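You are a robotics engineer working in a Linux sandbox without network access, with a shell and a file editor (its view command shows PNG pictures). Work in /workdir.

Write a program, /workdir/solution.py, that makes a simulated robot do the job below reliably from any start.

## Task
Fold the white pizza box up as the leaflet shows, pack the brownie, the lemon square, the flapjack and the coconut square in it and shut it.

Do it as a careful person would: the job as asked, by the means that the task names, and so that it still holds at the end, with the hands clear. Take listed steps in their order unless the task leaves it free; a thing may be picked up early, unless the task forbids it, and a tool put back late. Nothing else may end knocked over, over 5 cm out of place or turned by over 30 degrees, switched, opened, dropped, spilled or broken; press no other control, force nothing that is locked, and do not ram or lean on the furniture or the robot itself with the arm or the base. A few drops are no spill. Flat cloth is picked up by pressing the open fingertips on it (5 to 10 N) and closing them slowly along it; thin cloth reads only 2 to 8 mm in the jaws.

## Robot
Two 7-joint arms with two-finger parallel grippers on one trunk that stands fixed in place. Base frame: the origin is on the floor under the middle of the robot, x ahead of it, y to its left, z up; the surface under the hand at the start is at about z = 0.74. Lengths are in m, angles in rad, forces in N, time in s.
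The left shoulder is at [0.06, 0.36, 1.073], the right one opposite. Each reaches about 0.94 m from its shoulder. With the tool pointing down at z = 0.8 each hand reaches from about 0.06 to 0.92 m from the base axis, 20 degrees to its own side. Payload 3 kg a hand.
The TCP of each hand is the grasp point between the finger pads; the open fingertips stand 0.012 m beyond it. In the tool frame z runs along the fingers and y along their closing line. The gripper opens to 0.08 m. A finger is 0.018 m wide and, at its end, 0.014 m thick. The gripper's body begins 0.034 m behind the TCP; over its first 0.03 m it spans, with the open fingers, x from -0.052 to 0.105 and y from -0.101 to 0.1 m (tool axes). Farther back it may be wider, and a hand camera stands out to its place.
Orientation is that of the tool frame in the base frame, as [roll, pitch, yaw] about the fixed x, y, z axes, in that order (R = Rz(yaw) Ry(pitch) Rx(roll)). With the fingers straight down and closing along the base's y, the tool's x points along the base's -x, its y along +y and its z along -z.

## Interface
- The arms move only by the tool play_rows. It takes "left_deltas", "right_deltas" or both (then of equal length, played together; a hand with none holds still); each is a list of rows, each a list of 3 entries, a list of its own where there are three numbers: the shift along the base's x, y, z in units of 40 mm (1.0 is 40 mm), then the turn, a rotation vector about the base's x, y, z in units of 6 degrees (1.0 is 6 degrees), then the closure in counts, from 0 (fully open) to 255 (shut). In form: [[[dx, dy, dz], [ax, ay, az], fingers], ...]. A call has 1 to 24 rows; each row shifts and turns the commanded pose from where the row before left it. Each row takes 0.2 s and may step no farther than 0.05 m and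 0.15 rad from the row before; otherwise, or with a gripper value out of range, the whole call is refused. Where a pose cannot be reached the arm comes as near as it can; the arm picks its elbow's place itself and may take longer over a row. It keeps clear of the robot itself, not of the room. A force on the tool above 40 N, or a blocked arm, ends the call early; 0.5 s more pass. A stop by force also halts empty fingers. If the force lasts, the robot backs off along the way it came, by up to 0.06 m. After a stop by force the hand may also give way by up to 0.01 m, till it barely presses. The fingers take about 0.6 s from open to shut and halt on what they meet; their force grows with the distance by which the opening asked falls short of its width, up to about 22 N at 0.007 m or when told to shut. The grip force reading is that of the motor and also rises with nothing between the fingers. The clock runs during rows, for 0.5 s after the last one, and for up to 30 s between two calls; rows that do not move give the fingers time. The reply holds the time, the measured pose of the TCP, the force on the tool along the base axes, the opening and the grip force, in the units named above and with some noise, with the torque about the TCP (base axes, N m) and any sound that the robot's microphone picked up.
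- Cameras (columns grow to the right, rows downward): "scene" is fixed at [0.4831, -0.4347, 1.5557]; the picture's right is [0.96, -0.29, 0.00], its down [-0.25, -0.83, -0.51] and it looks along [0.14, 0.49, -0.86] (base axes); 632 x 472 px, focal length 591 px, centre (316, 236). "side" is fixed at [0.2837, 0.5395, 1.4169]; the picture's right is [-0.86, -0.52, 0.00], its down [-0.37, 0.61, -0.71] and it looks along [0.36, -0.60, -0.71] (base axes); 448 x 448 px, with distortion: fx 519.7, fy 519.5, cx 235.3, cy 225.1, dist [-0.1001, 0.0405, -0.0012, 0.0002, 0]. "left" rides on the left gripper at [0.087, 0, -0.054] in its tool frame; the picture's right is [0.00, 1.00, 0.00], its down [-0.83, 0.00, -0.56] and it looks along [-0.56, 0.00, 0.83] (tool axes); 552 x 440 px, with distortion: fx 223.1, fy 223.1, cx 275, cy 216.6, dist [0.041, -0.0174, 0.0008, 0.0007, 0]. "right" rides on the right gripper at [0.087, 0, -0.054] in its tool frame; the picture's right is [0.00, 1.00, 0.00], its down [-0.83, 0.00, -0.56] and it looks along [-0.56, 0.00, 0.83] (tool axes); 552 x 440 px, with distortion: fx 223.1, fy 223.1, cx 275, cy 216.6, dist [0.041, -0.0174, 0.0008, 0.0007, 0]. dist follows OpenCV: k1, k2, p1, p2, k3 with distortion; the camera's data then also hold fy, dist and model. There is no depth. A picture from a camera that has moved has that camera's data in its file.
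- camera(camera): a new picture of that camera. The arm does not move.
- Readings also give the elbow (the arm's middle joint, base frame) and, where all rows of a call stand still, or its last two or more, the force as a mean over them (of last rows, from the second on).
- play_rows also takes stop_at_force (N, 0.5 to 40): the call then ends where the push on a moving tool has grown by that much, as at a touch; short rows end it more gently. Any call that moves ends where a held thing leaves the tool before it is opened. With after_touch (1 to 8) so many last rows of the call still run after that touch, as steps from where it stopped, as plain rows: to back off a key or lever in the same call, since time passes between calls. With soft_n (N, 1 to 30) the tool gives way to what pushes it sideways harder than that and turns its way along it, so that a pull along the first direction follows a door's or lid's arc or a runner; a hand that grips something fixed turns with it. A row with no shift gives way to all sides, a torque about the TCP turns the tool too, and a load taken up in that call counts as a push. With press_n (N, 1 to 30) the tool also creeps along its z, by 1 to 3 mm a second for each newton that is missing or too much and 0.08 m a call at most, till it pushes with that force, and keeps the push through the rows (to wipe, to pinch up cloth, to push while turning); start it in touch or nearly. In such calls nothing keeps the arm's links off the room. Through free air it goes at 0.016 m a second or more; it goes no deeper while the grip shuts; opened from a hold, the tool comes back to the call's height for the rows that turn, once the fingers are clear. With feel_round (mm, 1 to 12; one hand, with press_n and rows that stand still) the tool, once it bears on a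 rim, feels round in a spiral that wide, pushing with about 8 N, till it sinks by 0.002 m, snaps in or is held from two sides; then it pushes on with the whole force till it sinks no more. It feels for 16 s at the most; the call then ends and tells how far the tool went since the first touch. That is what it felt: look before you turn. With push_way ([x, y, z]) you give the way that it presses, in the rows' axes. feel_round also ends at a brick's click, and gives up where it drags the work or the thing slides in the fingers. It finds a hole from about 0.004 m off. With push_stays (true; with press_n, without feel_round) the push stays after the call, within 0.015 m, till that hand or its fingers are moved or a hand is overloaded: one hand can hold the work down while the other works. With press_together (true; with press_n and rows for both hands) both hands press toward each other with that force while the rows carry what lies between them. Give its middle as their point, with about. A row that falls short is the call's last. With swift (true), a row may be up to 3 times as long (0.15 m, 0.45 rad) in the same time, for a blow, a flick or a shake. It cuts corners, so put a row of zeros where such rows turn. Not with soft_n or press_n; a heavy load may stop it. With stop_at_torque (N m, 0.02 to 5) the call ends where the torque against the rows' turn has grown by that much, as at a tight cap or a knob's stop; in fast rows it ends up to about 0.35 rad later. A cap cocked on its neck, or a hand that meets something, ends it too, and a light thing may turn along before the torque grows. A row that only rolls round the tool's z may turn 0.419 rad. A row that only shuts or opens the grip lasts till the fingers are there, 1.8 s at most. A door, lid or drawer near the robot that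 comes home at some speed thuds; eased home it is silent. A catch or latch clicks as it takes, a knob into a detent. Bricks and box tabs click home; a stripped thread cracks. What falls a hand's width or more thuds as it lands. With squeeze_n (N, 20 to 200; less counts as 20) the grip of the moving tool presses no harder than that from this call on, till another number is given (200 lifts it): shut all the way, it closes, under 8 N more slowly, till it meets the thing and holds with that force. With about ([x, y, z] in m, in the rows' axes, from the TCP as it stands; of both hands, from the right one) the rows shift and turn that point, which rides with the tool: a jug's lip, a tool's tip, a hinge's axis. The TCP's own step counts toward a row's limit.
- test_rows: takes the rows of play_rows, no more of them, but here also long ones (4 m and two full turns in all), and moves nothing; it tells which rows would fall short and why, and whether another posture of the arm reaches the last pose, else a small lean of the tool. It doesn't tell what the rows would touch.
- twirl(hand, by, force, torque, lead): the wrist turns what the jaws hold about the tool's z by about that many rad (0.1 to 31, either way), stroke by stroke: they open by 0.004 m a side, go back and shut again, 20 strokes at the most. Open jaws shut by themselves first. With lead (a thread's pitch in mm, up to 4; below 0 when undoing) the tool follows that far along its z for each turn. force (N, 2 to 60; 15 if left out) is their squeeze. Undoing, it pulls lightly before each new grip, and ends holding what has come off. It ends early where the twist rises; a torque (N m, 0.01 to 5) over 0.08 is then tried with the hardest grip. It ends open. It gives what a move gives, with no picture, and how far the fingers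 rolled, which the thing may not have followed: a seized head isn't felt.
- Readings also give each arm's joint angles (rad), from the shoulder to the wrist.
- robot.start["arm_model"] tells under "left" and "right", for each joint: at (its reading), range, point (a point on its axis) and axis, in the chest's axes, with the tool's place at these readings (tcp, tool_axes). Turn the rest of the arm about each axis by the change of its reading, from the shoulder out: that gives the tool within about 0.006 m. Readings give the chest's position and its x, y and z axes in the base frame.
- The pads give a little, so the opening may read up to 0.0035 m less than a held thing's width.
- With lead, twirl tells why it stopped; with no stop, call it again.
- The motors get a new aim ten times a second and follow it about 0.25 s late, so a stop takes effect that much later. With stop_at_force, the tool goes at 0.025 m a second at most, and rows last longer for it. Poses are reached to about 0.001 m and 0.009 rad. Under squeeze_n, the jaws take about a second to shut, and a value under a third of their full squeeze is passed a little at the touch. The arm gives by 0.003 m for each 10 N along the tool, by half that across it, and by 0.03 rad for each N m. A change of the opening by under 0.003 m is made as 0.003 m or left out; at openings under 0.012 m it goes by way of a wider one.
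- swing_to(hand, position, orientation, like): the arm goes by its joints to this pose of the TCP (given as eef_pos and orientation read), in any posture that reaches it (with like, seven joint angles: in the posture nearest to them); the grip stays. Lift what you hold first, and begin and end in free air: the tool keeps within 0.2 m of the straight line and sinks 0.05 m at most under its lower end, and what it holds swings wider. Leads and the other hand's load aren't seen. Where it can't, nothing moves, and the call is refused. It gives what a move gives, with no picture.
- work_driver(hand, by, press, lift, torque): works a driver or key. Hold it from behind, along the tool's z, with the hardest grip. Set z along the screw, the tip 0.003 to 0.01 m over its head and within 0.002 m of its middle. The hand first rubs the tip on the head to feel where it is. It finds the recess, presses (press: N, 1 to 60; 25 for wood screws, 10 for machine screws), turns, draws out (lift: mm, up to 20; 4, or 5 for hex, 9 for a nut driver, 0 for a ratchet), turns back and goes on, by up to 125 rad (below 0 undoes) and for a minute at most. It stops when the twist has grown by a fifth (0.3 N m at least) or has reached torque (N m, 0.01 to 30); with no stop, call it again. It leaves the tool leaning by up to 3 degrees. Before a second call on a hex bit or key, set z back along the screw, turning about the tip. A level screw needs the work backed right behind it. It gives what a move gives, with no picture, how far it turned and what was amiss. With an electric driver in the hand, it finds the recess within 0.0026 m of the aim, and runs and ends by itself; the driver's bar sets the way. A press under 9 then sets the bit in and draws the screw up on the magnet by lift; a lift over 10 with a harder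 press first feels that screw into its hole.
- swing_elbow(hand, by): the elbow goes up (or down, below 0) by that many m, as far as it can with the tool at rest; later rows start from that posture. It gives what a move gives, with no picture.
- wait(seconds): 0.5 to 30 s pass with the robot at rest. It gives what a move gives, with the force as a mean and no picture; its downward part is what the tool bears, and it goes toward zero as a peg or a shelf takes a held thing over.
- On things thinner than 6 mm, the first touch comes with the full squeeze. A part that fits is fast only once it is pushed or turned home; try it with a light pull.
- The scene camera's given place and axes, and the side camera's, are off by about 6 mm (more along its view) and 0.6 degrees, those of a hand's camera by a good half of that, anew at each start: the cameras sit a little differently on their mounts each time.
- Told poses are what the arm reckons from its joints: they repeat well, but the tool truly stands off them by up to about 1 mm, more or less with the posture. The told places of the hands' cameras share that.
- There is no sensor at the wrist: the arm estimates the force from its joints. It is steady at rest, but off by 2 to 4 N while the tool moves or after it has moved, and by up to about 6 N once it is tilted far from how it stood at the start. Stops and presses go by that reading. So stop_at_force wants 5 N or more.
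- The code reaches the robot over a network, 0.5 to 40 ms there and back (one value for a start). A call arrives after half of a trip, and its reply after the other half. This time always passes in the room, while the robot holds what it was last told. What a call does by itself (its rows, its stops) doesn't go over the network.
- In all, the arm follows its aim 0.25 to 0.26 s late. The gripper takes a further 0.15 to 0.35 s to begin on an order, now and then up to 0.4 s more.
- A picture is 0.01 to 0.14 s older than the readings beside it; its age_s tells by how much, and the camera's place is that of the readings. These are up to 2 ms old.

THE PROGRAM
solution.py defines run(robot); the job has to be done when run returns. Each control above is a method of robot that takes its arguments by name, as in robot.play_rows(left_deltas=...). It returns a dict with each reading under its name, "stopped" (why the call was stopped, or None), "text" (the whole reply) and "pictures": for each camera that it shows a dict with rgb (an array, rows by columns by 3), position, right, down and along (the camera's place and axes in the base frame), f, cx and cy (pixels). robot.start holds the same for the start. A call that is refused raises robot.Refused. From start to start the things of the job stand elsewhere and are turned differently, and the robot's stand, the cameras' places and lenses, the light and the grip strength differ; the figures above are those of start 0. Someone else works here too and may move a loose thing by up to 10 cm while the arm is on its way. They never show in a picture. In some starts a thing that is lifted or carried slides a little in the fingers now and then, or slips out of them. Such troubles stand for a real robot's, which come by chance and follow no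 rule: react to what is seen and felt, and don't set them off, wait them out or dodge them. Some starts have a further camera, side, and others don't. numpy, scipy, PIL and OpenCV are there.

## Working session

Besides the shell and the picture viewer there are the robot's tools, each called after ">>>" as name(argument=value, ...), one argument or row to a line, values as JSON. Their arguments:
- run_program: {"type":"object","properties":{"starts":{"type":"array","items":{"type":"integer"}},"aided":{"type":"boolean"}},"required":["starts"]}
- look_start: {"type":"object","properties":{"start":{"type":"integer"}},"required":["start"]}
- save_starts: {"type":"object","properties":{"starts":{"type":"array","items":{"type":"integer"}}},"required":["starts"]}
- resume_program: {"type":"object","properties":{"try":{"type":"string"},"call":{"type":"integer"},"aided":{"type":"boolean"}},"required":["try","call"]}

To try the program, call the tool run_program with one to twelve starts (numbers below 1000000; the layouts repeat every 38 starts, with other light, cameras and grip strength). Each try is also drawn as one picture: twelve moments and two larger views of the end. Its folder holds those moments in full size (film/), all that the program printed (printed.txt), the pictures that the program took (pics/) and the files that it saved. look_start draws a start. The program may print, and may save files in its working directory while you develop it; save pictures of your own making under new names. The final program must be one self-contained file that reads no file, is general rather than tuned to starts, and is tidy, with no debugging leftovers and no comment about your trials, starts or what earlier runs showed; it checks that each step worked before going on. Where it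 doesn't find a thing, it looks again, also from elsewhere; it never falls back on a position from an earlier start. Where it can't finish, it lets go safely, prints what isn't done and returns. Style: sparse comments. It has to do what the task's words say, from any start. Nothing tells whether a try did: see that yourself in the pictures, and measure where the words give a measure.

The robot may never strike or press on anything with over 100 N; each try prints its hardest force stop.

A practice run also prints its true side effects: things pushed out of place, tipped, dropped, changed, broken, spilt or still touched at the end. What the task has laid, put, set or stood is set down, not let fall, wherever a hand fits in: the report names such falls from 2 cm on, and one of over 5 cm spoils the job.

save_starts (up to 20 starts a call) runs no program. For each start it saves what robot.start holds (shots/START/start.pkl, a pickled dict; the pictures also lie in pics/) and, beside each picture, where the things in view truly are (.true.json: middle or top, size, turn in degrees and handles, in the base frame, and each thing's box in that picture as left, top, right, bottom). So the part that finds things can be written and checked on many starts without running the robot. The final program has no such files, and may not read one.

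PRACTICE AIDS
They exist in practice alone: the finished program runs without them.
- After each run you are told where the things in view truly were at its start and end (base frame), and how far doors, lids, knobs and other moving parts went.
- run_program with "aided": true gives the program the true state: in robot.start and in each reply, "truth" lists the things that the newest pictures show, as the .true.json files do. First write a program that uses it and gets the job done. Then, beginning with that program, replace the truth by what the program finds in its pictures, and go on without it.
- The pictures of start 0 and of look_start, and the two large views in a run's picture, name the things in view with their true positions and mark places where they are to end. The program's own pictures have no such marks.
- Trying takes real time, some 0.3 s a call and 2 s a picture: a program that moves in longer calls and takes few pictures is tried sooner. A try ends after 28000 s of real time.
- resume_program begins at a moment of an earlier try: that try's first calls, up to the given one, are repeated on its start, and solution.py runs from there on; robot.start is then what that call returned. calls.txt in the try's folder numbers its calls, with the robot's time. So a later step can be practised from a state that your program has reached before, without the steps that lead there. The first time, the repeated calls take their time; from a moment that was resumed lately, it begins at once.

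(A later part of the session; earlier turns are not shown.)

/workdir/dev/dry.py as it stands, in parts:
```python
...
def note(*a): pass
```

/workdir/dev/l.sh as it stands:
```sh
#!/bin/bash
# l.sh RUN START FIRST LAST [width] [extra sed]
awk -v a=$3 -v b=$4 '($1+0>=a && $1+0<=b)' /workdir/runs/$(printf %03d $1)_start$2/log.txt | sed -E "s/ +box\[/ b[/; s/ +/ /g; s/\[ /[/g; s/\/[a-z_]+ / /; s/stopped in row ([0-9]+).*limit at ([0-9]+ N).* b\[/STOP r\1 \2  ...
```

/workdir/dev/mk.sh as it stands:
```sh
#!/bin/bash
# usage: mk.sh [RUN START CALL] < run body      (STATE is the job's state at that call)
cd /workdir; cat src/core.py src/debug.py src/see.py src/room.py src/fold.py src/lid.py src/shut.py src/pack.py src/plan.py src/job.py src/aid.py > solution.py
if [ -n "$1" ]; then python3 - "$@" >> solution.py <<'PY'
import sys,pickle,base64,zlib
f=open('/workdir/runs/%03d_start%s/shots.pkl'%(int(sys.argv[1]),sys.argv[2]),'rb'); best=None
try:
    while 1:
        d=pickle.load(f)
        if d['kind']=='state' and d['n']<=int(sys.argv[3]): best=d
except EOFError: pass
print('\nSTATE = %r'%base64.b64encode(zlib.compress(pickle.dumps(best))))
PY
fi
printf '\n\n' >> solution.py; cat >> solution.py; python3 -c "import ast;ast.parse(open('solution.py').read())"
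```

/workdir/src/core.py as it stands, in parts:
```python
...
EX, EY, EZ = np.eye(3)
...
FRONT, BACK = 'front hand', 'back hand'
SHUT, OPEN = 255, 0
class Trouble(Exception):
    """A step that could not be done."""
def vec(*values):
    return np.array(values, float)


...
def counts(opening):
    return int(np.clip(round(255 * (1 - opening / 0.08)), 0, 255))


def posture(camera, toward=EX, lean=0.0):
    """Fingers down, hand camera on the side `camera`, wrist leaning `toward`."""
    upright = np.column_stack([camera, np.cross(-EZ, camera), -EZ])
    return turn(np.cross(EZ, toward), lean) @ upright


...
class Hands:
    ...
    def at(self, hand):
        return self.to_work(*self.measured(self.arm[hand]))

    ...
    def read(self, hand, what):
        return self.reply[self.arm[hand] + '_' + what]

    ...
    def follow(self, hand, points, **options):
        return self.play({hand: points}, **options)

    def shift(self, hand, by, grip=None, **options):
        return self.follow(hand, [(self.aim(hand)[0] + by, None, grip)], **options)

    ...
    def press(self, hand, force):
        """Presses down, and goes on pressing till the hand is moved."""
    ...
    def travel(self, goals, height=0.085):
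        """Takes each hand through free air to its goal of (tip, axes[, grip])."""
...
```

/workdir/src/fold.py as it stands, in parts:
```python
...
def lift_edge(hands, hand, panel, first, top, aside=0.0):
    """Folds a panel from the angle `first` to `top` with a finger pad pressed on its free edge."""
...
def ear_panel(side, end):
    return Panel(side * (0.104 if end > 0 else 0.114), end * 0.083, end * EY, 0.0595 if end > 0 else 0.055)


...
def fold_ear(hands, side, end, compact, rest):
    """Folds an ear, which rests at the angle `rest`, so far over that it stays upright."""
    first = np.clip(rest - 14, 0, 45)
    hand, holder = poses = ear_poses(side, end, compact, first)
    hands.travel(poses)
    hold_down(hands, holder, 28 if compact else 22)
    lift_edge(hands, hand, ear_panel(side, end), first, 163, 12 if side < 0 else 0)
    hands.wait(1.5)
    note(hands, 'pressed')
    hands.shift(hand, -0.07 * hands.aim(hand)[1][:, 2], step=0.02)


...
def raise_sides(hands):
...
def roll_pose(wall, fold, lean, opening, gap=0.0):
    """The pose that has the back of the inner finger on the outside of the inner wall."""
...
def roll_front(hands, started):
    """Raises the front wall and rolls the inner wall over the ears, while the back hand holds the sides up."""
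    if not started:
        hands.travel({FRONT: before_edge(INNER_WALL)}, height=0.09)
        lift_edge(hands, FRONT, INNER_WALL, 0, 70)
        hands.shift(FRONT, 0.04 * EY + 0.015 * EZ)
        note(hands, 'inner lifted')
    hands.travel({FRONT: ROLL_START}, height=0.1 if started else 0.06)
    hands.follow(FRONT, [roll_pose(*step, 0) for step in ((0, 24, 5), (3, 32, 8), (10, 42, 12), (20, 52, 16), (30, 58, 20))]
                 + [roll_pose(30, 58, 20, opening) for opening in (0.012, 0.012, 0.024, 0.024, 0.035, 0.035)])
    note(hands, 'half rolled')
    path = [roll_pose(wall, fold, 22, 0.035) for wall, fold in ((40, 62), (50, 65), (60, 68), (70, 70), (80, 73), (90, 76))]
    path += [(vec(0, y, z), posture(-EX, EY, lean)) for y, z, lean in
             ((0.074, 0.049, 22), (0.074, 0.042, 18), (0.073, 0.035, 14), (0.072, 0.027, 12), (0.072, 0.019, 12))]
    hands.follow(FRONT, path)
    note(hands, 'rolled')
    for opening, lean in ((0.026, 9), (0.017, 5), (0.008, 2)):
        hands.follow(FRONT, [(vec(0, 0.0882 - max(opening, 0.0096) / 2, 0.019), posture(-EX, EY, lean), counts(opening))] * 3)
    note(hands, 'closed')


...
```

```bash
cd /workdir && dev/l.sh 58 17 62 84 230; echo; dev/l.sh 58 25 76 92 230; echo; dev/l.sh 58 2 76 86 230; echo; dev/l.sh 65 25 1 99 230
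```

```text
62 111s raise_sides B[0.4 -150.4 11.4] e[0.2 -0.2 0.2] F[1.8 0.6 0.3] o79.6 F[140.3 83.8 89.6] e[0.1 0.4 -0.2] F[0.5 -0.5 0.1] o0.0 b[-1 0 2] -180 t0 fEF=92 
63 112s hold_down B[0.6 -149.8 3.6] e[0.4 0.4 0.4] F[1.1 1. 0.8] o79.6 (f z89.6 F[1 0 0]) b[-1 0 2] -180 t0 fEF=92 
64 113s press B[0.2 -149.8 3. ] e[4.2 1.4 -0.2] F[2.4 0.5 24.7] o79.8 (f z89.9 F[0 0 0]) b[-1 0 2] -180 t0 fEF=92 
65 114s push_side F[144.7 82.8 51.6] e[-0.3 -0.1 0.5] F[1.1 -1.2 -1.2] o0.0 (b z3.0 F[2 0 27]) b[-1 0 2] -180 t0 fEF=92 
66 118s push_side F[45.3 82.1 47.6] e[1.6 -0.9 5.8] F[2.2 -0.8 8.8] o0.0 (b z3.0 F[2 0 27]) b[-2 0 1] -179 t0 fEF=92 sideF=92 
67 119s press F[45.3 82. 47.6] e[2.3 -1.4 5.8] F[1. -1.3 14. ] o0.0 (b z3.0 F[3 0 27]) b[-2 0 1] -179 t0 fEF=92 sideF=92 
69 124s push_side F[-144.2 83.1 49.9] e[0. -0. 0.] F[0.6 -0.4 0.1] o0.0 (b z3.0 F[2 0 28]) b[-2 0 2] -179 t0 fEN=92 
70 124s push_side F[-145.5 82.6 50.4] e[-0.1 -0.2 -0.1] F[0.9 -0.5 0.3] o0.0 (b z3.0 F[1 -1 29]) b[-2 0 2] -179 t0 fEN=92 
71 128s push_side F[-45.5 81.8 47.3] e[-1.8 -1.2 5.5] F[-9.5 2.6 14.2] o0.0 (b z3.0 F[4 -1 26]) b[0 0 1] 180 t0 fEN=95 sideN=92 
72 129s press F[-45.4 81.8 47.3] e[-1.4 -1.3 5.5] F[-8.6 2.5 15.8] o0.0 (b z2.9 F[3 0 28]) b[0 0 1] 180 t0 fEN=95 sideN=92 
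73 131s push_side B[51.2 -83. 69.2] e[0. 0. 0.] F[1.5 -0.3 0.6] o79.6 (f z47.3 F[-4 -1 17]) b[2 -1 2] 180 t0 fEN=95 sideN=92 sideF=50 fEF=90 
74 132s push_side B[51.8 -82.5 67.1] e[0.3 0.2 -0. ] F[1.3 0.5 1.3] o79.6 (f z47.3 F[-4 -1 17]) b[2 -1 2] 180 t0 fEN=95 sideN=92 sideF=50 fEF=90 
75 134s push_side B[3.1 -83.2 46.6] e[3.4 -0.2 4.8] F[9.2 -3. 10. ] o79.3 (f z47.3 F[-3 -1 16]) b[0 -2 1] 179 t0 fEN=95 sideN=92 fEF=90 sideF=92 
76 135s press B[2.9 -83.2 46.2] e[5.9 0.8 4.4] F[9.3 -2.2 26.4] o79.3 (f z47.3 F[-3 -2 16]) b[0 -2 1] 179 t0 fEN=95 sideN=92 fEF=90 sideF=92 
77 139s roll_front F[0.6 166.4 11.5] e[0. -0. 0.] F[1.1 -1.7 0.5] o49.5 (b z46.1 F[7 -3 29]) b[0 -2 1] 179 t0 fEN=95 fEF=90 sideF=92 sideN=92 
78 140s roll_front F[-0.2 166.6 7.9] e[0. -0. 0.] F[0.6 -2.1 0.5] o49.5 (b z46.0 F[7 -3 28]) b[0 -2 1] 179 t0 fEN=95 fEF=90 sideF=92 sideN=92 
79 141s lift_edge F[0.4 161.2 3.1] e[0.4 3.6 2.1] F[-0.5 8.3 5.4] o50.6 (b z46.0 F[8 -3 27]) b[0 -2 1] 179 t0 fEN=95 fEF=90 sideF=92 sideN=92 
80 144s lift_edge F[0.4 131.8 49.4] e[0.4 1.4 1. ] F[0.7 3. 0.3] o50.0 (b z46.0 F[6 -3 28]) b[-1 -5 1] 179 t0 inner=21 top=30 front=10 fEN=95 fEF=90 sideF=92 sideN=92 
81 144s roll_front F[-0.8 169.6 63.8] e[-0.8 -0.8 0.3] F[-0.2 -0.9 -0.5] o49.5 (b z46.0 F[6 -5 28]) b[-1 -5 1] 179 t0 inner=6 top=10 sideF=92 fEN=95 sideN=92 fEF=90 
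82 146s roll_front F[-0.6 204.4 6.3] e[-0.3 -0.1 0.1] F[-0.3 -1.1 -0.2] o0.0 (b z46.0 F[7 -3 28]) b[-1 -5 1] 179 t0 inner=6 top=10 sideF=92 sideN=92 fEN=95 fEF=90 
83 149s roll_front F[0.4 164.8 54.8] e[0.4 0.9 0.3] F[-0.3 0.4 0.7] o34.4 (b z46.0 F[6 -2 28]) b[-1 -5 1] 178 t0 inner=18 top=49 front=19 fEN=95 fEF=90 sideF=92 sideN=92 
84 152s roll_front F[1.7 70.4 54.7] e[0. 0. 0.] F[2.1 -2.2 2.6] o34.8 (b z48.2 F[-1 2 10]) STOP r11 54 N b[1 -5 1] 178 t0 top=72 inner=15 front=85 fEN=92 fEF=90 sideF=89 sideN=90 

76 135s push_side B[3.1 -84. 46.8] e[3.4 -1. 5. ] F[7.9 -0.6 11. ] o79.2 (f z46.0 F[1 1 16]) b[-1 -2 1] 179 t0 fEN=93 sideN=92 fEF=90 sideF=92 
77 136s press B[2.9 -84. 46.4] e[5.8 -0.3 4.6] F[9. -0.8 26.3] o79.2 (f z46.0 F[1 1 15]) b[-1 -2 1] 179 t0 fEN=93 sideN=92 fEF=90 sideF=92 
78 139s roll_front F[-0. 166.3 9.4] e[-0. -0.1 0.1] F[2.3 0.2 -2.4] o50.2 (b z46.4 F[6 -1 29]) b[-2 -1 1] 179 t0 fEN=93 fEF=90 sideF=92 sideN=92 
79 141s lift_edge F[0.3 159.9 2.6] e[0.3 2.3 1.6] F[0.3 4.3 4.5] o51.3 (b z46.5 F[7 -1 27]) b[-2 -1 1] 179 t0 fEF=90 fEN=93 sideF=92 sideN=92 
80 144s lift_edge F[0.7 133.4 49. ] e[0.7 2.9 0.2] F[0.1 4.4 1.9] o51.3 (b z46.3 F[5 -3 28]) b[-2 -2 1] 179 t0 inner=18 top=42 front=2 fEF=90 fEN=93 sideF=92 sideN=92 
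81 144s roll_front F[-0.3 170.7 62.9] e[-0.3 0.1 -0.8] F[0.7 1. -0.1] o50.2 (b z46.2 F[4 -3 28]) b[-2 -2 1] 179 t0 inner=3 top=16 sideF=92 fEN=93 fEF=90 sideN=92 
82 146s roll_front F[0.2 204.9 5.9] e[0.1 0.1 -0.1] F[-0.3 -0.6 -0.6] o0.0 (b z46.2 F[4 -2 29]) b[-2 -2 1] 179 t0 inner=3 top=16 sideF=92 sideN=92 fEN=93 fEF=90 
83 149s roll_front F[-0.4 164.5 55.4] e[-0.4 0.6 0.8] F[-0.3 2.4 -1.7] o35.1 (b z46.2 F[4 -2 28]) b[-2 -2 1] 179 t0 inner=14 top=47 front=24 fEN=93 fEF=90 sideF=92 sideN=92 
84 151s roll_front F[0.2 70.4 21.5] e[0.2 -1.6 2.5] F[2.6 0.4 3.3] o36.0 (b z46.4 F[4 -1 29]) b[-2 -2 1] 179 t0 inner=47 front=88 top=90 fEF=90 fEN=90 sideF=92 sideN=92 
85 152s roll_front F[-0.2 72.9 19.4] e[-0.2 -2.3 0.4] F[1.7 -4.8 1.9] o27.0 (b z46.5 F[4 -2 29]) b[-2 -2 1] 179 t0 inner=59 front=88 top=90 fEF=90 fEN=90 sideF=92 sideN=92 
86 154s roll_front F[-0.9 76.6 18.8] e[-0.9 -3.1 -0.2] F[0.2 -7.8 -0.5] o19.1 (b z46.5 F[4 0 29]) b[-3 -2 1] 179 t0 inner=72 front=89 top=90 fEN=90 fEF=90 sideN=92 sideF=92 
87 155s roll_front F[-1.2 77.9 19.5] e[-1.2 -5.5 0.5] F[0. -10.4 0. ] o18.6 (b z46.7 F[3 1 29]) b[-3 -1 2] 179 t0 inner=72 front=89 top=90 fEF=90 fEN=90 back=1 sideF=92 sideN=92 
88 156s make_tray B[2.1 -82.5 63.5] e[0. 0.1 0. ] F[0. 0.7 0.1] o79.8 (f z19.8 F[1 -1 4]) b[-1 4 1] 180 t0 inner=78 front=89 top=86 fEF=90 fEN=90 sideF=89 sideN=89 
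89 158s latch F[0.8 83. 20.1] e[0.8 -0.2 1.1] F[0.1 -0. 2.2] o17.4 (b z63.5 F[0 1 0]) b[0 4 1] 180 t0 inner=81 front=89 top=83 fEF=90 fEN=90 sideF=89 sideN=89 
90 159s latch F[1.3 82.3 19.4] e[1.3 -0.9 12.4] F[-5.3 4.5 24.2] o17.4 (b z64.1 F[0 0 0]) b[0 4 1] 180 t0 inner=84 front=90 top=80 fEF=92 fEN=92 sideF=88 sideN=88 
91 160s latch F[2.9 82.1 13.1] e[2.9 -1.1 13.1] F[-3.5 6. 25.5] o17.7 (b z64.1 F[1 0 0]) b[0 4 1] 180 t0 inner=89 front=90 top=77 fEF=91 fEN=91 sideF=88 sideN=88 
92 162s latch F[3.8 82.9 9. ] e[0. 0. 0.] F[1.7 -1. -0.6] o13.9 (b z63.5 F[0 0 0]) STOP r3 40 N b[1 2 2] -180 t0 front=89 inner=102 top=71 fEF=90 fEN=90 sideF=88 sideN=88 

76 131s push_side B[2.8 -83.7 46.9] e[3.1 -0.7 5.1] F[5.3 0.9 9.5] o79.0 (f z46.1 F[-4 0 14]) b[1 -2 1] -173 t0 fEN=93 sideN=92 fEF=90 sideF=91 
77 132s press B[2. -83.7 46. ] e[5.2 0. 4.2] F[8.9 1.4 25.7] o78.3 (f z46.1 F[-5 1 16]) b[1 -2 1] -173 t0 fEN=93 sideN=92 fEF=90 sideF=92 
78 136s roll_front F[0.3 166.5 9.7] e[0.2 -0.1 0.2] F[-1.8 0.2 -0.8] o49.4 (b z46.0 F[5 2 27]) b[1 -2 1] -173 t0 fEN=93 fEF=90 sideF=92 sideN=92 
79 137s lift_edge F[0.9 160.3 2.5] e[0.9 2.7 1.5] F[-3.8 8. 3.9] o51.3 (b z46.0 F[5 2 27]) b[1 -2 1] -173 t0 fEN=93 fEF=90 sideF=92 sideN=92 
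80 140s lift_edge F[1.2 133.3 52.1] e[1.2 2.7 3.4] F[-3.6 7.3 4.6] o50.5 (b z46.0 F[3 -2 28]) b[1 -3 1] -173 t0 inner=44 top=22 fEN=93 fEF=90 sideF=92 sideN=92 
81 141s roll_front F[0.1 170.3 65.1] e[0.1 -0.2 1.3] F[-1.1 -0.2 -1.4] o49.4 (b z46.0 F[2 -2 29]) b[1 -3 1] -173 t0 inner=16 top=6 sideF=92 fEN=93 sideN=92 fEF=90 
82 143s roll_front F[0.8 204.6 7. ] e[-0. 0. -0.] F[-1.6 0.8 -0.4] o0.0 (b z46.2 F[2 -2 29]) b[1 -3 1] -173 t0 inner=16 top=6 sideF=92 sideN=92 fEN=93 fEF=90 
83 145s roll_front F[-0.6 164.2 54.7] e[-0.6 0.2 0.2] F[-2.2 2.4 0.9] o34.2 (b z46.2 F[3 0 28]) b[1 -3 1] -173 t0 inner=42 top=22 front=24 fEN=93 fEF=90 sideF=92 sideN=92 
84 148s roll_front F[0.1 70.3 20.9] e[0.1 -1.7 1.9] F[-1.7 -0.9 2.8] o35.0 (b z46.2 F[3 0 28]) b[1 -3 1] -173 t0 inner=116 front=87 top=25 fEN=93 fEF=90 sideN=92 sideF=92 
85 149s roll_front F[-1.2 72.6 19.7] e[-1.2 -2.6 0.7] F[-0.1 -4. 0.5] o27.0 (b z46.2 F[3 0 28]) b[1 -3 1] -173 t0 inner=127 front=90 top=22 fEN=92 fEF=90 sideN=92 sideF=92 
86 150s roll_front F[-2.1 76.2 19. ] e[-2.1 -3.5 0. ] F[-0.9 -7.5 -0.1] o19.4 (b z45.9 F[3 2 28]) b[1 -2 1] -173 t0 inner=134 front=91 top=25 fEN=91 fEF=90 sideN=92 sideF=92 

1 153s F[0.1 74.8 10.2] e[0.1 0.6 -0.8] F[1.4 -2.4 2.5] o28.7 (b z46.6 F[4 -2 30]) b[-2 -2 1] 179 t0 front=88.6 inner=66.0 top=91.4 fEF=89.6 fEN=89.6 sideF=91.6 sideN=91.6 
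2 154s B[-2.1 -83.7 64.4] e[-0. -0. -0.] F[-0.7 0.3 -0.4] o79.8 (f z9.0 F[0 2 1]) b[-4 2 1] 179 t0 inner=61.7 front=88.5 top=92.7 fEF=89.5 fEN=89.5 sideF=89.4 sideN=89.4 
3 155s F[0.5 79.2 7.9] e[0.5 1. -0.1] F[0.4 -2.2 2.8] o22.9 (b z64.5 F[0 0 0]) b[-2 3 1] 180 t0 inner=70.1 front=88.7 top=91.2 fEF=89.5 fEN=89.5 sideF=89.2 sideN=89.2 
4 157s F[0.8 83.1 8.2] e[0.8 0.9 1.2] F[0.3 0.7 8.4] o19.1 (b z64.7 F[0 0 0]) b[-2 5 1] -180 t0 inner=85.1 front=88.7 top=81.3 fEF=89.6 fEN=89.6 sideF=88.5 sideN=88.5 
5 158s F[1.1 84. 8.4] e[1.1 0.8 1.4] F[1.6 -1.4 4.3] o17.4 (b z64.6 F[0 0 0]) b[-1 5 1] -180 t0 inner=93.3 front=89.6 top=75.5 fEF=90.4 fEN=90.4 sideF=88.2 sideN=88.2 
6 160s F[2. 83.7 6.1] e[2. 0.5 9.1] F[-2.8 2.9 20.1] o16.8 (b z64.8 F[0 0 0]) b[-1 4 1] -180 t0 front=89.4 inner=96.4 top=74.1 fEF=90.1 fEN=90.1 sideF=88.2 sideN=88.2 
7 162s F[1.9 84.1 6.2] e[1.9 0.9 5.2] F[1.4 0.1 12.1] o15.7 (b z64.7 F[0 0 0]) b[-1 4 1] -180 t0 front=89.1 inner=98.0 top=73.5 fEF=89.7 fEN=89.7 sideF=88.2 sideN=88.2 
8 163s press F[2. 84.2 6.2] e[4.2 -0.8 5.2] F[-0.6 3.4 28. ] o15.4 (b z64.9 F[0 0 0]) b[-1 4 1] -180 t0 front=89.1 inner=98.5 top=73.3 fEF=89.7 fEN=89.7 sideF=88.2 sideN=88.2 
9 164s press F[2.1 84.3 6.1] e[4.6 -0.8 16.4] F[3.2 0.9 26.5] o15.4 (b z64.8 F[0 0 0]) b[-1 4 1] -180 t0 front=89.1 inner=98.9 top=73.1 fEF=89.7 fEN=89.7 sideF=88.2 sideN=88.2 
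10 166s F[0.4 85.1 5.4] e[0. 0. 0.] F[0.7 0.8 -1.3] o13.0 (b z64.5 F[0 1 0]) stopped in row 5 (left hand): the held thing left the tool; the commanded pose is now the measured one {'heard': 'click, click'} b[-1 3 2] -179 t0 front=
11 167s F[1.4 82.8 5.1] e[1.4 -0.4 8.1] F[-3.5 5.4 14.9] o13.9 (b z64.8 F[0 1 0]) b[-1 2 1] -179 t0 inner=97.3 front=90.3 top=81.7 fEF=90.7 fEN=90.7 sideF=88.8 sideN=88.8 
12 169s F[1.5 82.6 5.2] e[1.5 -0.6 4.2] F[-0.2 2.4 7.7] o10.7 (b z64.6 F[0 1 0]) b[0 0 2] -179 t0 front=89.5 inner=97.3 top=81.8 fEF=89.6 fEN=89.6 sideF=88.8 sideN=88.8 
13 170s press F[1.8 82.4 4.6] e[4.6 -2.9 3.6] F[-0.8 1. 26. ] o11.0 (b z64.9 F[0 1 0]) b[0 0 2] -179 t1 front=89.5 inner=93.0 top=86.2 fEF=89.6 fEN=89.6 back=-1.0 sideF=88.9 sideN=88.9 
```

```bash
cd /workdir && python3 - <<'EOF'
s=open('src/fold.py').read()
i=s.index("    path = [roll_pose(wall, fold, 22, 0.035)")
s=s[:i]+'''    hands.follow(FRONT, [roll_pose(wall, fold, 22, 0.035)
                         for wall, fold in ((40, 62), (50, 65), (60, 68), (70, 70), (80, 73), (90, 76))])
    for inward in (0.0, 0.003, 0.005, 0.007):
        # The inner wall only clears the ears once the outer finger has the front wall upright.
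        hands.follow(FRONT, [(vec(0, y - inward, z), posture(-EX, EY, 22)) for y, z in ((0.074, 0.050), (0.070, 0.049), (0.069, 0.048))])
        if not hands.follow(FRONT, [(vec(0, y - inward, z), posture(-EX, EY, lean)) for y, z, lean in
                                    ((0.069, 0.042, 18), (0.069, 0.035, 14), (0.069, 0.027, 12))], stop_at_force=20):
            break
        note(hands, 'blocked')
    else:
        raise Trouble('the inner wall does not go down')
    hands.follow(FRONT, [(vec(0, 0.071 - inward / 2, 0.019),)] + [on_wall(0.019, 10, 0.028)] * 2 + [on_wall(0.011, 8, 0.028)] * 2)
    note(hands, 'rolled')


def on_wall(height, lean, width, grip=None):
    """The pose that has the fingers astride the rolled wall, where that is `width` thick."""
    return vec(0, 0.0882 - width / 2, height), posture(-EX, EY, lean), counts(width) if grip is None else grip


def latch(hands):
    """Pinches the inner wall upright and pushes it down with the palm, till both tabs have clicked into their slots."""
    def step(*path):
        if hands.clicks < 2:
            hands.follow(FRONT, path)

    step(*[on_wall(0.009, 5, 0.020)] * 2)
    step(*[on_wall(0.009, 2, 0.012, SHUT)] * 2)
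    for opening in (0.0091, 0.0088, 0.0094, 0.0084) * 2:
        for _ in range(5):
            step(*[on_wall(0.0085, 0, 0.010, SHUT)] * 3)
            if hands.read(FRONT, 'opening') < 0.011:
                break
        loose, snug = counts(0.013), counts(opening)
        step(*[on_wall(0.004, 0, 0.010, loose)] * 4, *[on_wall(-0.003, 0, 0.010, loose)] * 2)
        step(*[on_wall(0.001, 0, 0.010, loose)] * 2, *[on_wall(0.001, 0, 0.010, snug)] * 4)
        if hands.clicks < 2:
            hands.press(FRONT, 30)
    hands.follow(FRONT, [on_wall(0.009, 0, 0.010, counts(0.06))] * 4, free=True)
    hands.shift(FRONT, 0.07 * EZ, free=True)
    note(hands, 'clicks', hands.clicks)


def make_tray(hands, started):
    hands.clicks = 0
    raise_sides(hands)
    roll_front(hands, started)
    hands.follow(BACK, [(vec(*hands.at(BACK)[0][:2], 0.06),)], step=0.01, free=True)
    latch(hands)


def latch_again(hands):
    hands.travel({FRONT: on_wall(0.019, 0, 0.010, counts(0.045))})
    latch(hands)
'''
s=s.replace("lift_edge(hands, hand, ear_panel(side, end), first, 163, 12 if side < 0 else 0)","lift_edge(hands, hand, ear_panel(side, end), first, 160 if end > 0 else 163, 12 if side < 0 else 0)")
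open('src/fold.py','w').write(s)
EOF
dev/mk.sh <<'EOF'
@guarded
def run(j):
    j.fold()
EOF
```

```text
(no output)
```

>>> run_program(
  starts=[17,25,2,28,4,21],
  aided=true,
)

```text
start 17: the program ran to its end; ended at 370 s after 219 calls; force stops 1, the hardest at 40 N; side effects: none; picture: runs/066_start17/film.png
truly, at the start (base frame, m): white pizza box middle [0.642, 0.058, 0.741], turned -173.0 degrees; brownie middle [0.835, -0.003, 0.759], turned -91.0 degrees; white pizza box inside top [0.643, 0.056, 0.743], turned -173.0 degrees; lemon square middle [0.835, -0.085, 0.759], turned -88.0 degrees; flapjack middle [0.836, -0.167, 0.759], turned -93.0 degrees; coconut square middle [0.836, -0.249, 0.759], turned -89.0 degrees; blue lolly stick middle [0.613, 0.277, 0.797], turned -90.0 degrees; white pizza box lid flap middle [0.683, -0.257, 0.741], turned to 0.0 degrees (shut 90.0, open 0.0); white pizza box right lid wing middle [0.575, -0.172, 0.741], turned to 0.0 degrees (shut 90.0, open 0.0); purple lolly stick middle [0.688, 0.277, 0.797], turned -90.0 degrees; orange lolly stick middle [0.613, 0.353, 0.797], turned -90.0 degrees; white pizza box right front ear middle [0.523, 0.156, 0.741], turned to -0.0 degrees (shut 90.0, open 0.0); white pizza box lid middle [0.67, -0.156, 0.741], turned to 0.0 degrees (shut 90.0, open 0.0); white pizza box wall top middle [0.625, 0.195, 0.741], turned to -0.0 degrees (shut 90.0, open 0.0); white pizza box front wall middle [0.628, 0.168, 0.741], turned to -0.0 degrees (shut 90.0, open 0.0); white pizza box inner wall middle [0.621, 0.222, 0.741], turned to 0.0 degrees (shut 90.0, open 0.0)
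truly, at the end (base frame, m): white pizza box middle [0.587, -0.053, 0.742], turned -180.0 degrees; brownie middle [0.835, -0.003, 0.759], turned -91.0 degrees; white pizza box inside top [0.587, -0.054, 0.744], turned -180.0 degrees; lemon square middle [0.835, -0.085, 0.759], turned -88.0 degrees; flapjack middle [0.836, -0.167, 0.759], turned -93.0 degrees; coconut square middle [0.836, -0.249, 0.759], turned -89.0 degrees; white pizza box wall top middle [0.586, 0.031, 0.79], turned to 79.5 degrees (shut 90.0, open 0.0); white pizza box inner wall middle [0.586, 0.027, 0.767], turned to 99.5 degrees (shut 90.0, open 0.0); white pizza box front wall middle [0.586, 0.035, 0.766], turned to 89.5 degrees (shut 90.0, open 0.0); white pizza box right front ear middle [0.533, 0.031, 0.766], turned to 89.6 degrees (shut 90.0, open 0.0); white pizza box left front ear middle [0.639, 0.031, 0.766], turned to 89.9 degrees (shut 90.0, open 0.0); white pizza box right lid wing middle [0.513, -0.273, 0.761], turned to 96.2 degrees (shut 90.0, open 0.0); white pizza box lid middle [0.588, -0.269, 0.743], turned to -2.8 degrees (shut 90.0, open 0.0); white pizza box left lid wing middle [0.665, -0.272, 0.762], turned to 92.2 degrees (shut 90.0, open 0.0); white pizza box right side middle [0.505, -0.053, 0.766], turned to 88.7 degrees (shut 90.0, open 0.0); white pizza box right back ear middle [0.532, -0.136, 0.768], turned to 89.6 degrees (shut 90.0, open 0.0)
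truly, parts that move: white pizza box lid flap turns from 90 (shut) to 0 (open) degrees: 0 at the start, -0.1 to 108.2 on the way, 57.5 at the end; white pizza box right lid wing turns from 90 (shut) to 0 (open) degrees: 0 at the start, -0.1 to 167.5 on the way, 96.2 at the end; white pizza box right front ear turns from 90 (shut) to 0 (open) degrees: -0 at the start, -0 to 162.5 on the way, 89.6 at the end; white pizza box lid turns from 90 (shut) to 0 (open) degrees: 0 at the start, -22.1 to 1.2 on the way, -2.8 at the end; white pizza box wall top turns from 90 (shut) to 0 (open) degrees: -0 at the start, -0 to 81.4 on the way, 79.5 at the end; white pizza box front wall turns from 90 (shut) to 0 (open) degrees: -0 at the start, -0.2 to 90.7 on the way, 89.5 at the end; white pizza box inner wall turns from 90 (shut) to 0 (open) degrees: 0 at the start, 0 to 138.3 on the way, 99.5 at the end; white pizza box left lid wing turns from 90 (shut) to 0 (open) degrees: 0 at the start, -0.1 to 166.7 on the way, 92.2 at the end

start 25: the program ran to its end; ended at 353 s after 205 calls; force stops 0; side effects: none; picture: runs/066_start25/film.png
truly, at the start (base frame, m): white pizza box middle [0.617, -0.068, 0.742], turned -167.0 degrees; brownie middle [0.788, 0.06, 0.759], turned -83.0 degrees; white pizza box inside top [0.617, -0.069, 0.743], turned -167.0 degrees; lemon square middle [0.8, -0.021, 0.759], turned -79.0 degrees; flapjack middle [0.813, -0.102, 0.759], turned -84.0 degrees; coconut square middle [0.825, -0.183, 0.759], turned -81.0 degrees; blue lolly stick middle [0.613, 0.227, 0.797], turned -90.0 degrees; purple lolly stick middle [0.688, 0.227, 0.797], turned -90.0 degrees; white pizza box right lid wing middle [0.571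, -0.303, 0.741], turned to 0.0 degrees (shut 90.0, open 0.0); orange lolly stick middle [0.613, 0.303, 0.797], turned -90.0 degrees; white pizza box inner wall middle [0.581, 0.094, 0.742], turned to 0.0 degrees (shut 90.0, open 0.0); white pizza box wall top middle [0.586, 0.067, 0.742], turned to 0.0 degrees (shut 90.0, open 0.0); white pizza box lid flap middle [0.686, -0.377, 0.741], turned to -0.0 degrees (shut 90.0, open 0.0); white pizza box lid middle [0.664, -0.279, 0.741], turned to 0.1 degrees (shut 90.0, open 0.0); white pizza box front wall middle [0.592, 0.041, 0.742], turned to 0.0 degrees (shut 90.0, open 0.0); yellow lolly stick middle [0.688, 0.303, 0.797], turned -90.0 degrees
truly, at the end (base frame, m): white pizza box middle [0.592, -0.101, 0.741], turned -180.0 degrees; brownie middle [0.788, 0.06, 0.759], turned -83.0 degrees; white pizza box inside top [0.592, -0.103, 0.743], turned -180.0 degrees; lemon square middle [0.8, -0.021, 0.759], turned -79.0 degrees; flapjack middle [0.813, -0.102, 0.759], turned -84.0 degrees; coconut square middle [0.825, -0.183, 0.759], turned -81.0 degrees; white pizza box wall top middle [0.592, -0.018, 0.79], turned to 79.7 degrees (shut 90.0, open 0.0); white pizza box inner wall middle [0.592, -0.022, 0.767], turned to 99.3 degrees (shut 90.0, open 0.0); white pizza box front wall middle [0.592, -0.015, 0.766], turned to 89.5 degrees (shut 90.0, open 0.0); white pizza box right front ear middle [0.539, -0.018, 0.766], turned to 89.6 degrees (shut 90.0, open 0.0); white pizza box left front ear middle [0.645, -0.018, 0.766], turned to 89.9 degrees (shut 90.0, open 0.0); white pizza box right lid wing middle [0.517, -0.321, 0.76], turned to 95.1 degrees (shut 90.0, open 0.0); white pizza box lid middle [0.593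, -0.318, 0.741], turned to -0.0 degrees (shut 90.0, open 0.0); white pizza box left lid wing middle [0.669, -0.321, 0.76], turned to 92.4 degrees (shut 90.0, open 0.0); white pizza box right side middle [0.51, -0.102, 0.766], turned to 88.7 degrees (shut 90.0, open 0.0); white pizza box right back ear middle [0.537, -0.186, 0.766], turned to 87.2 degrees (shut 90.0, open 0.0)
truly, parts that move: white pizza box right lid wing turns from 90 (shut) to 0 (open) degrees: 0 at the start, -0.1 to 172 on the way, 95.1 at the end; white pizza box inner wall turns from 90 (shut) to 0 (open) degrees: 0 at the start, 0 to 109 on the way, 99.3 at the end; white pizza box wall top turns from 90 (shut) to 0 (open) degrees: 0 at the start, 0 to 79.9 on the way, 79.7 at the end; white pizza box lid flap turns from 90 (shut) to 0 (open) degrees: -0 at the start, -0.1 to 109 on the way, 58.4 at the end; white pizza box lid turns from 90 (shut) to 0 (open) degrees: 0.1 at the start, -7.9 to 1.6 on the way, -0 at the end; white pizza box front wall turns from 90 (shut) to 0 (open) degrees: 0 at the start, -0.1 to 90.5 on the way, 89.5 at the end; white pizza box right back ear turns from 90 (shut) to 0 (open) degrees: -0 at the start, -0 to 166.8 on the way, 87.2 at the end; white pizza box left lid wing turns from 90 (shut) to 0 (open) degrees: 0 at the start, -0.1 to 167.3 on the way, 92.4 at the end

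start 2: the program ran to its end; ended at 359 s after 210 calls; force stops 0; side effects: none; picture: runs/066_start2/film.png
truly, at the start (base frame, m): white pizza box middle [0.686, 0.015, 0.741], turned -168.0 degrees; brownie middle [0.896, 0.128, 0.759], turned -95.0 degrees; white pizza box inside top [0.687, 0.013, 0.743], turned -168.0 degrees; lemon square middle [0.89, 0.046, 0.759], turned -92.0 degrees; flapjack middle [0.885, -0.036, 0.759], turned -97.0 degrees; coconut square middle [0.879, -0.118, 0.759], turned -93.0 degrees; blue lolly stick middle [0.663, 0.327, 0.797], turned -90.0 degrees; white pizza box inner wall middle [0.653, 0.177, 0.741], turned to 0.0 degrees (shut 90.0, open 0.0); white pizza box right front ear middle [0.561, 0.104, 0.741], turned to -0.0 degrees (shut 90.0, open 0.0); white pizza box wall top middle [0.659, 0.15, 0.741], turned to -0.0 degrees (shut 90.0, open 0.0); purple lolly stick middle [0.738, 0.327, 0.797], turned -90.0 degrees; white pizza box front wall middle [0.664, 0.123, 0.741], turned to -0.0 degrees (shut 90.0, open 0.0); orange lolly stick middle [0.663, 0.403, 0.797], turned -90.0 degrees; white pizza box right back ear middle [0.605, -0.114, 0.741], turned to 0.0 degrees (shut 90.0, open 0.0); white pizza box right lid wing middle [0.637, -0.219, 0.741], turned to 0.0 degrees (shut 90.0, open 0.0); stick holder middle [0.738, 0.365, 0.769], turned -90.0 degrees
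truly, at the end (base frame, m): white pizza box middle [0.648, 0.01, 0.741], turned -172.0 degrees; brownie middle [0.896, 0.128, 0.759], turned -95.0 degrees; white pizza box inside top [0.648, 0.008, 0.743], turned -172.0 degrees; lemon square middle [0.89, 0.046, 0.759], turned -92.0 degrees; flapjack middle [0.885, -0.036, 0.759], turned -97.0 degrees; coconut square middle [0.879, -0.118, 0.759], turned -93.0 degrees; white pizza box wall top middle [0.636, 0.092, 0.79], turned to 78.5 degrees (shut 90.0, open 0.0); white pizza box inner wall middle [0.637, 0.089, 0.767], turned to 100.5 degrees (shut 90.0, open 0.0); white pizza box front wall middle [0.636, 0.096, 0.766], turned to 89.5 degrees (shut 90.0, open 0.0); white pizza box right front ear middle [0.584, 0.085, 0.766], turned to 89.6 degrees (shut 90.0, open 0.0); white pizza box left front ear middle [0.689, 0.1, 0.766], turned to 89.9 degrees (shut 90.0, open 0.0); white pizza box right lid wing middle [0.605, -0.218, 0.76], turned to 95.0 degrees (shut 90.0, open 0.0); white pizza box lid middle [0.679, -0.204, 0.741], turned to -0.0 degrees (shut 90.0, open 0.0); white pizza box left lid wing middle [0.754, -0.197, 0.76], turned to 93.8 degrees (shut 90.0, open 0.0); white pizza box right back ear middle [0.606, -0.082, 0.766], turned to 86.3 degrees (shut 90.0, open 0.0); white pizza box right side middle [0.567, -0.002, 0.766], turned to 88.7 degrees (shut 90.0, open 0.0)
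truly, parts that move: white pizza box inner wall turns from 90 (shut) to 0 (open) degrees: 0 at the start, 0 to 136.5 on the way, 100.5 at the end; white pizza box right front ear turns from 90 (shut) to 0 (open) degrees: -0 at the start, -0 to 161.7 on the way, 89.6 at the end; white pizza box wall top turns from 90 (shut) to 0 (open) degrees: -0 at the start, -0 to 80 on the way, 78.5 at the end; white pizza box front wall turns from 90 (shut) to 0 (open) degrees: -0 at the start, -0.1 to 90.7 on the way, 89.5 at the end; white pizza box right back ear turns from 90 (shut) to 0 (open) degrees: 0 at the start, 0 to 167.5 on the way, 86.3 at the end; white pizza box right lid wing turns from 90 (shut) to 0 (open) degrees: 0 at the start, -0.1 to 172 on the way, 95 at the end; white pizza box lid flap turns from 90 (shut) to 0 (open) degrees: 0 at the start, -0.1 to 110.4 on the way, 59.2 at the end; white pizza box lid turns from 90 (shut) to 0 (open) degrees: 0 at the start, -7.7 to 1.1 on the way, -0 at the end

start 28: the program ran to its end; ended at 356 s after 218 calls; force stops 0; side effects: none; picture: runs/066_start28/film.png
truly, at the start (base frame, m): white pizza box middle [0.6, -0.016, 0.742], turned -6.0 degrees; brownie middle [0.791, 0.114, 0.759], turned -93.0 degrees; white pizza box inside top [0.601, -0.015, 0.743], turned -6.0 degrees; lemon square middle [0.789, 0.032, 0.759], turned -89.0 degrees; flapjack middle [0.787, -0.05, 0.759], turned -95.0 degrees; coconut square middle [0.785, -0.132, 0.759], turned -91.0 degrees; purple lolly stick middle [0.638, 0.327, 0.797], turned -90.0 degrees; blue lolly stick middle [0.563, 0.327, 0.797], turned -90.0 degrees; green lolly stick middle [0.713, 0.327, 0.797], turned -90.0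 degrees; yellow lolly stick middle [0.638, 0.403, 0.797], turned -90.0 degrees; orange lolly stick middle [0.563, 0.403, 0.797], turned -90.0 degrees; stick holder middle [0.638, 0.365, 0.769], turned -90.0 degrees; red lolly stick middle [0.713, 0.403, 0.797], turned -90.0 degrees; white pizza box lid middle [0.625, 0.199, 0.744], turned to 1.1 degrees (shut 90.0, open 0.0); white pizza box lid flap middle [0.636, 0.299, 0.748], turned to 0.0 degrees (shut 90.0, open 0.0); white pizza box left lid wing middle [0.53, 0.212, 0.745], turned to -0.0 degrees (shut 90.0, open 0.0)
truly, at the end (base frame, m): white pizza box middle [0.534, -0.208, 0.742], turned 0.0 degrees; brownie middle [0.791, 0.114, 0.759], turned -93.0 degrees; white pizza box inside top [0.534, -0.206, 0.743], turned 0.0 degrees; lemon square middle [0.789, 0.032, 0.759], turned -89.0 degrees; flapjack middle [0.787, -0.05, 0.759], turned -95.0 degrees; coconut square middle [0.785, -0.132, 0.759], turned -91.0 degrees; white pizza box wall top middle [0.534, -0.291, 0.79], turned to 78.4 degrees (shut 90.0, open 0.0); white pizza box inner wall middle [0.534, -0.288, 0.767], turned to 100.6 degrees (shut 90.0, open 0.0); white pizza box front wall middle [0.534, -0.295, 0.766], turned to 89.5 degrees (shut 90.0, open 0.0); white pizza box left front ear middle [0.481, -0.291, 0.766], turned to 89.9 degrees (shut 90.0, open 0.0); white pizza box right front ear middle [0.587, -0.291, 0.766], turned to 89.9 degrees (shut 90.0, open 0.0); white pizza box lid middle [0.534, 0.009, 0.741], turned to 0.3 degrees (shut 90.0, open 0.0); white pizza box left side middle [0.452, -0.208, 0.766], turned to 88.5 degrees (shut 90.0, open 0.0); white pizza box left back ear middle [0.479, -0.123, 0.766], turned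 to 87.3 degrees (shut 90.0, open 0.0); white pizza box left lid wing middle [0.439, 0.012, 0.747], turned to 17.5 degrees (shut 90.0, open 0.0); white pizza box back wall middle [0.534, -0.097, 0.742], turned to -0.4 degrees (shut 90.0, open 0.0)
truly, parts that move: white pizza box lid turns from 90 (shut) to 0 (open) degrees: 1.1 at the start, -13.8 to 1.2 on the way, 0.3 at the end; white pizza box lid flap turns from 90 (shut) to 0 (open) degrees: 0 at the start, -0.1 to 106.8 on the way, 57.1 at the end; white pizza box left lid wing turns from 90 (shut) to 0 (open) degrees: -0 at the start, -0.1 to 37.1 on the way, 17.5 at the end; white pizza box front wall turns from 90 (shut) to 0 (open) degrees: 0.3 at the start, -0.1 to 90.3 on the way, 89.5 at the end; white pizza box wall top turns from 90 (shut) to 0 (open) degrees: 0.1 at the start, 0.1 to 80 on the way, 78.4 at the end; white pizza box inner wall turns from 90 (shut) to 0 (open) degrees: 0.1 at the start, 0.1 to 110.7 on the way, 100.6 at the end; white pizza box right lid wing turns from 90 (shut) to 0 (open) degrees: -0 at the start, -0.1 to 37.1 on the way, 17 at the end; white pizza box back wall turns from 90 (shut) to 0 (open) degrees: 0.6 at the start, -15.8 to 0.8 on the way, -0.4 at the end
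<run_path>.Trouble: the near wing does not stay up

start 4: the program ran to its end; ended at 292 s after 173 calls; force stops 4, the hardest at 40 N; side effects: none; picture: runs/066_start4/film.png
truly, at the start (base frame, m): white pizza box middle [0.633, 0.098, 0.741], turned 148.0 degrees; brownie middle [0.84, 0.051, 0.759], turned -90.0 degrees; white pizza box inside top [0.632, 0.097, 0.743], turned 148.0 degrees; lemon square middle [0.842, -0.03, 0.759], turned -86.0 degrees; flapjack middle [0.844, -0.112, 0.759], turned -92.0 degrees; coconut square middle [0.847, -0.194, 0.759], turned -88.0 degrees; blue lolly stick middle [0.613, 0.327, 0.797], turned -90.0 degrees; purple lolly stick middle [0.688, 0.327, 0.797], turned -90.0 degrees; orange lolly stick middle [0.613, 0.403, 0.797], turned -90.0 degrees; yellow lolly stick middle [0.688, 0.403, 0.797], turned -90.0 degrees; green lolly stick middle [0.763, 0.327, 0.797], turned -90.0 degrees; stick holder middle [0.688, 0.365, 0.769], turned -90.0 degrees; white pizza box right front ear middle [0.605, 0.25, 0.741], turned to -0.0 degrees (shut 90.0, open 0.0); white pizza box left lid wing middle [0.596, -0.138, 0.741], turned to 0.0 degrees (shut 90.0, open 0.0); red lolly stick middle [0.763, 0.403, 0.797], turned -90.0 degrees; white pizza box front wall middle [0.693, 0.192, 0.741], turned to -0.0 degrees (shut 90.0, open 0.0)
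truly, at the end (base frame, m): white pizza box middle [0.472, -0.022, 0.741], turned -130.0 degrees; brownie middle [0.84, 0.051, 0.759], turned -90.0 degrees; white pizza box inside top [0.473, -0.023, 0.743], turned -130.0 degrees; lemon square middle [0.842, -0.03, 0.759], turned -86.0 degrees; flapjack middle [0.844, -0.112, 0.759], turned -92.0 degrees; coconut square middle [0.847, -0.194, 0.759], turned -88.0 degrees; white pizza box inner wall middle [0.396, 0.041, 0.797], turned to 58.4 degrees (shut 90.0, open 0.0); white pizza box wall top middle [0.382, 0.053, 0.78], turned to 34.0 degrees (shut 90.0, open 0.0); white pizza box left front ear middle [0.454, 0.087, 0.777], turned to 88.7 degrees (shut 90.0, open 0.0); white pizza box front wall middle [0.394, 0.044, 0.758], turned to 51.9 degrees (shut 90.0, open 0.0); white pizza box right front ear middle [0.36, -0.023, 0.775], turned to 88.5 degrees (shut 90.0, open 0.0); white pizza box lid middle [0.636, -0.162, 0.743], turned to 0.1 degrees (shut 90.0, open 0.0); white pizza box right back ear middle [0.488, -0.135, 0.777], turned to 83.6 degrees (shut 90.0, open 0.0); white pizza box right lid wing middle [0.577, -0.237, 0.742], turned to 1.1 degrees (shut 90.0, open 0.0); white pizza box back wall middle [0.556, -0.094, 0.743], turned to -1.4 degrees (shut 90.0, open 0.0); white pizza box left side middle [0.533, 0.051, 0.762], turned to 53.2 degrees (shut 90.0, open 0.0)
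truly, parts that move: white pizza box right front ear turns from 90 (shut) to 0 (open) degrees: -0 at the start, -0 to 160.9 on the way, 88.5 at the end; white pizza box left lid wing turns from 90 (shut) to 0 (open) degrees: 0 at the start, 0 to 0.7 on the way, 0.7 at the end; white pizza box front wall turns from 90 (shut) to 0 (open) degrees: -0 at the start, -0.1 to 90.6 on the way, 51.9 at the end; white pizza box wall top turns from 90 (shut) to 0 (open) degrees: -0 at the start, -0 to 69.1 on the way, 34 at the end; white pizza box inner wall turns from 90 (shut) to 0 (open) degrees: -0 at the start, -0 to 131.7 on the way, 58.4 at the end; white pizza box lid turns from 90 (shut) to 0 (open) degrees: -0 at the start, -0 to 1.1 on the way, 0.1 at the end; white pizza box back wall turns from 90 (shut) to 0 (open) degrees: -0 at the start, -2.6 to 0.9 on the way, -1.4 at the end; white pizza box right lid wing turns from 90 (shut) to 0 (open) degrees: 0 at the start, 0 to 1.1 on the way, 1.1 at the end
<run_path>.Trouble: the front wall does not stay rolled in

start 21: the program ran to its end; ended at 197 s after 120 calls; force stops 1, the hardest at 48 N; side effects: none; picture: runs/066_start21/film.png
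truly, at the start (base frame, m): white pizza box middle [0.559, -0.015, 0.742], turned 177.0 degrees; brownie middle [0.766, -0.078, 0.759], turned -96.0 degrees; white pizza box inside top [0.558, -0.017, 0.743], turned 177.0 degrees; lemon square middle [0.76, -0.16, 0.759], turned -92.0 degrees; flapjack middle [0.753, -0.242, 0.759], turned -98.0 degrees; coconut square middle [0.747, -0.323, 0.759], turned -94.0 degrees; white pizza box lid flap middle [0.541, -0.332, 0.741], turned to -0.0 degrees (shut 90.0, open 0.0); white pizza box lid middle [0.547, -0.231, 0.741], turned to 0.1 degrees (shut 90.0, open 0.0); blue lolly stick middle [0.563, 0.227, 0.797], turned -90.0 degrees; white pizza box right lid wing middle [0.451, -0.229, 0.741], turned to 0.0 degrees (shut 90.0, open 0.0); white pizza box right front ear middle [0.459, 0.103, 0.742], turned to 0.0 degrees (shut 90.0, open 0.0); white pizza box front wall middle [0.565, 0.096, 0.742], turned to 0.0 degrees (shut 90.0, open 0.0); white pizza box right side middle [0.453, -0.009, 0.742], turned to -0.0 degrees (shut 90.0, open 0.0); white pizza box wall top middle [0.566, 0.123, 0.742], turned to 0.0 degrees (shut 90.0, open 0.0); white pizza box left lid wing middle [0.642, -0.239, 0.741], turned to 0.0 degrees (shut 90.0, open 0.0); white pizza box inner wall middle [0.568, 0.15, 0.742], turned to 0.0 degrees (shut 90.0, open 0.0)
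truly, at the end (base frame, m): white pizza box middle [0.544, -0.199, 0.741], turned 179.0 degrees; brownie middle [0.766, -0.078, 0.759], turned -96.0 degrees; white pizza box inside top [0.544, -0.2, 0.743], turned 179.0 degrees; lemon square middle [0.76, -0.16, 0.759], turned -92.0 degrees; flapjack middle [0.753, -0.242, 0.759], turned -98.0 degrees; coconut square middle [0.747, -0.323, 0.759], turned -94.0 degrees; yellow lolly stick middle [0.638, 0.303, 0.797], turned -90.0 degrees; orange lolly stick middle [0.563, 0.303, 0.797], turned -90.0 degrees; purple lolly stick middle [0.638, 0.227, 0.797], turned -90.0 degrees; blue lolly stick middle [0.563, 0.227, 0.797], turned -90.0 degrees; red lolly stick middle [0.713, 0.303, 0.797], turned -90.0 degrees; green lolly stick middle [0.713, 0.227, 0.797], turned -90.0 degrees; white pizza box left back ear middle [0.617, -0.283, 0.777], turned to 89.8 degrees (shut 90.0, open 0.0); stick holder middle [0.638, 0.265, 0.769], turned -90.0 degrees; white pizza box right back ear middle [0.469, -0.28, 0.777], turned to 91.3 degrees (shut 90.0, open 0.0); white pizza box left side middle [0.64, -0.2, 0.761], turned to 53.6 degrees (shut 90.0, open 0.0)
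truly, parts that move: white pizza box lid flap turns from 90 (shut) to 0 (open) degrees: -0 at the start, -0 to 0.1 on the way, 0.1 at the end; white pizza box lid turns from 90 (shut) to 0 (open) degrees: 0.1 at the start, -0 to 0.3 on the way, 0 at the end; white pizza box right lid wing turns from 90 (shut) to 0 (open) degrees: 0 at the start, 0 to 0.3 on the way, 0.3 at the end; white pizza box right front ear turns from 90 (shut) to 0 (open) degrees: 0 at the start, 0 to 162.2 on the way, 89.4 at the end; white pizza box front wall turns from 90 (shut) to 0 (open) degrees: 0 at the start, -0.1 to 90.6 on the way, 50.5 at the end; white pizza box right side turns from 90 (shut) to 0 (open) degrees: -0 at the start, -0.2 to 92 on the way, 53.6 at the end; white pizza box wall top turns from 90 (shut) to 0 (open) degrees: 0 at the start, 0 to 68.9 on the way, 32.9 at the end; white pizza box left lid wing turns from 90 (shut) to 0 (open) degrees: 0 at the start, 0 to 0.3 on the way, 0.3 at the end
<run_path>.Trouble: the box is out of sight
```

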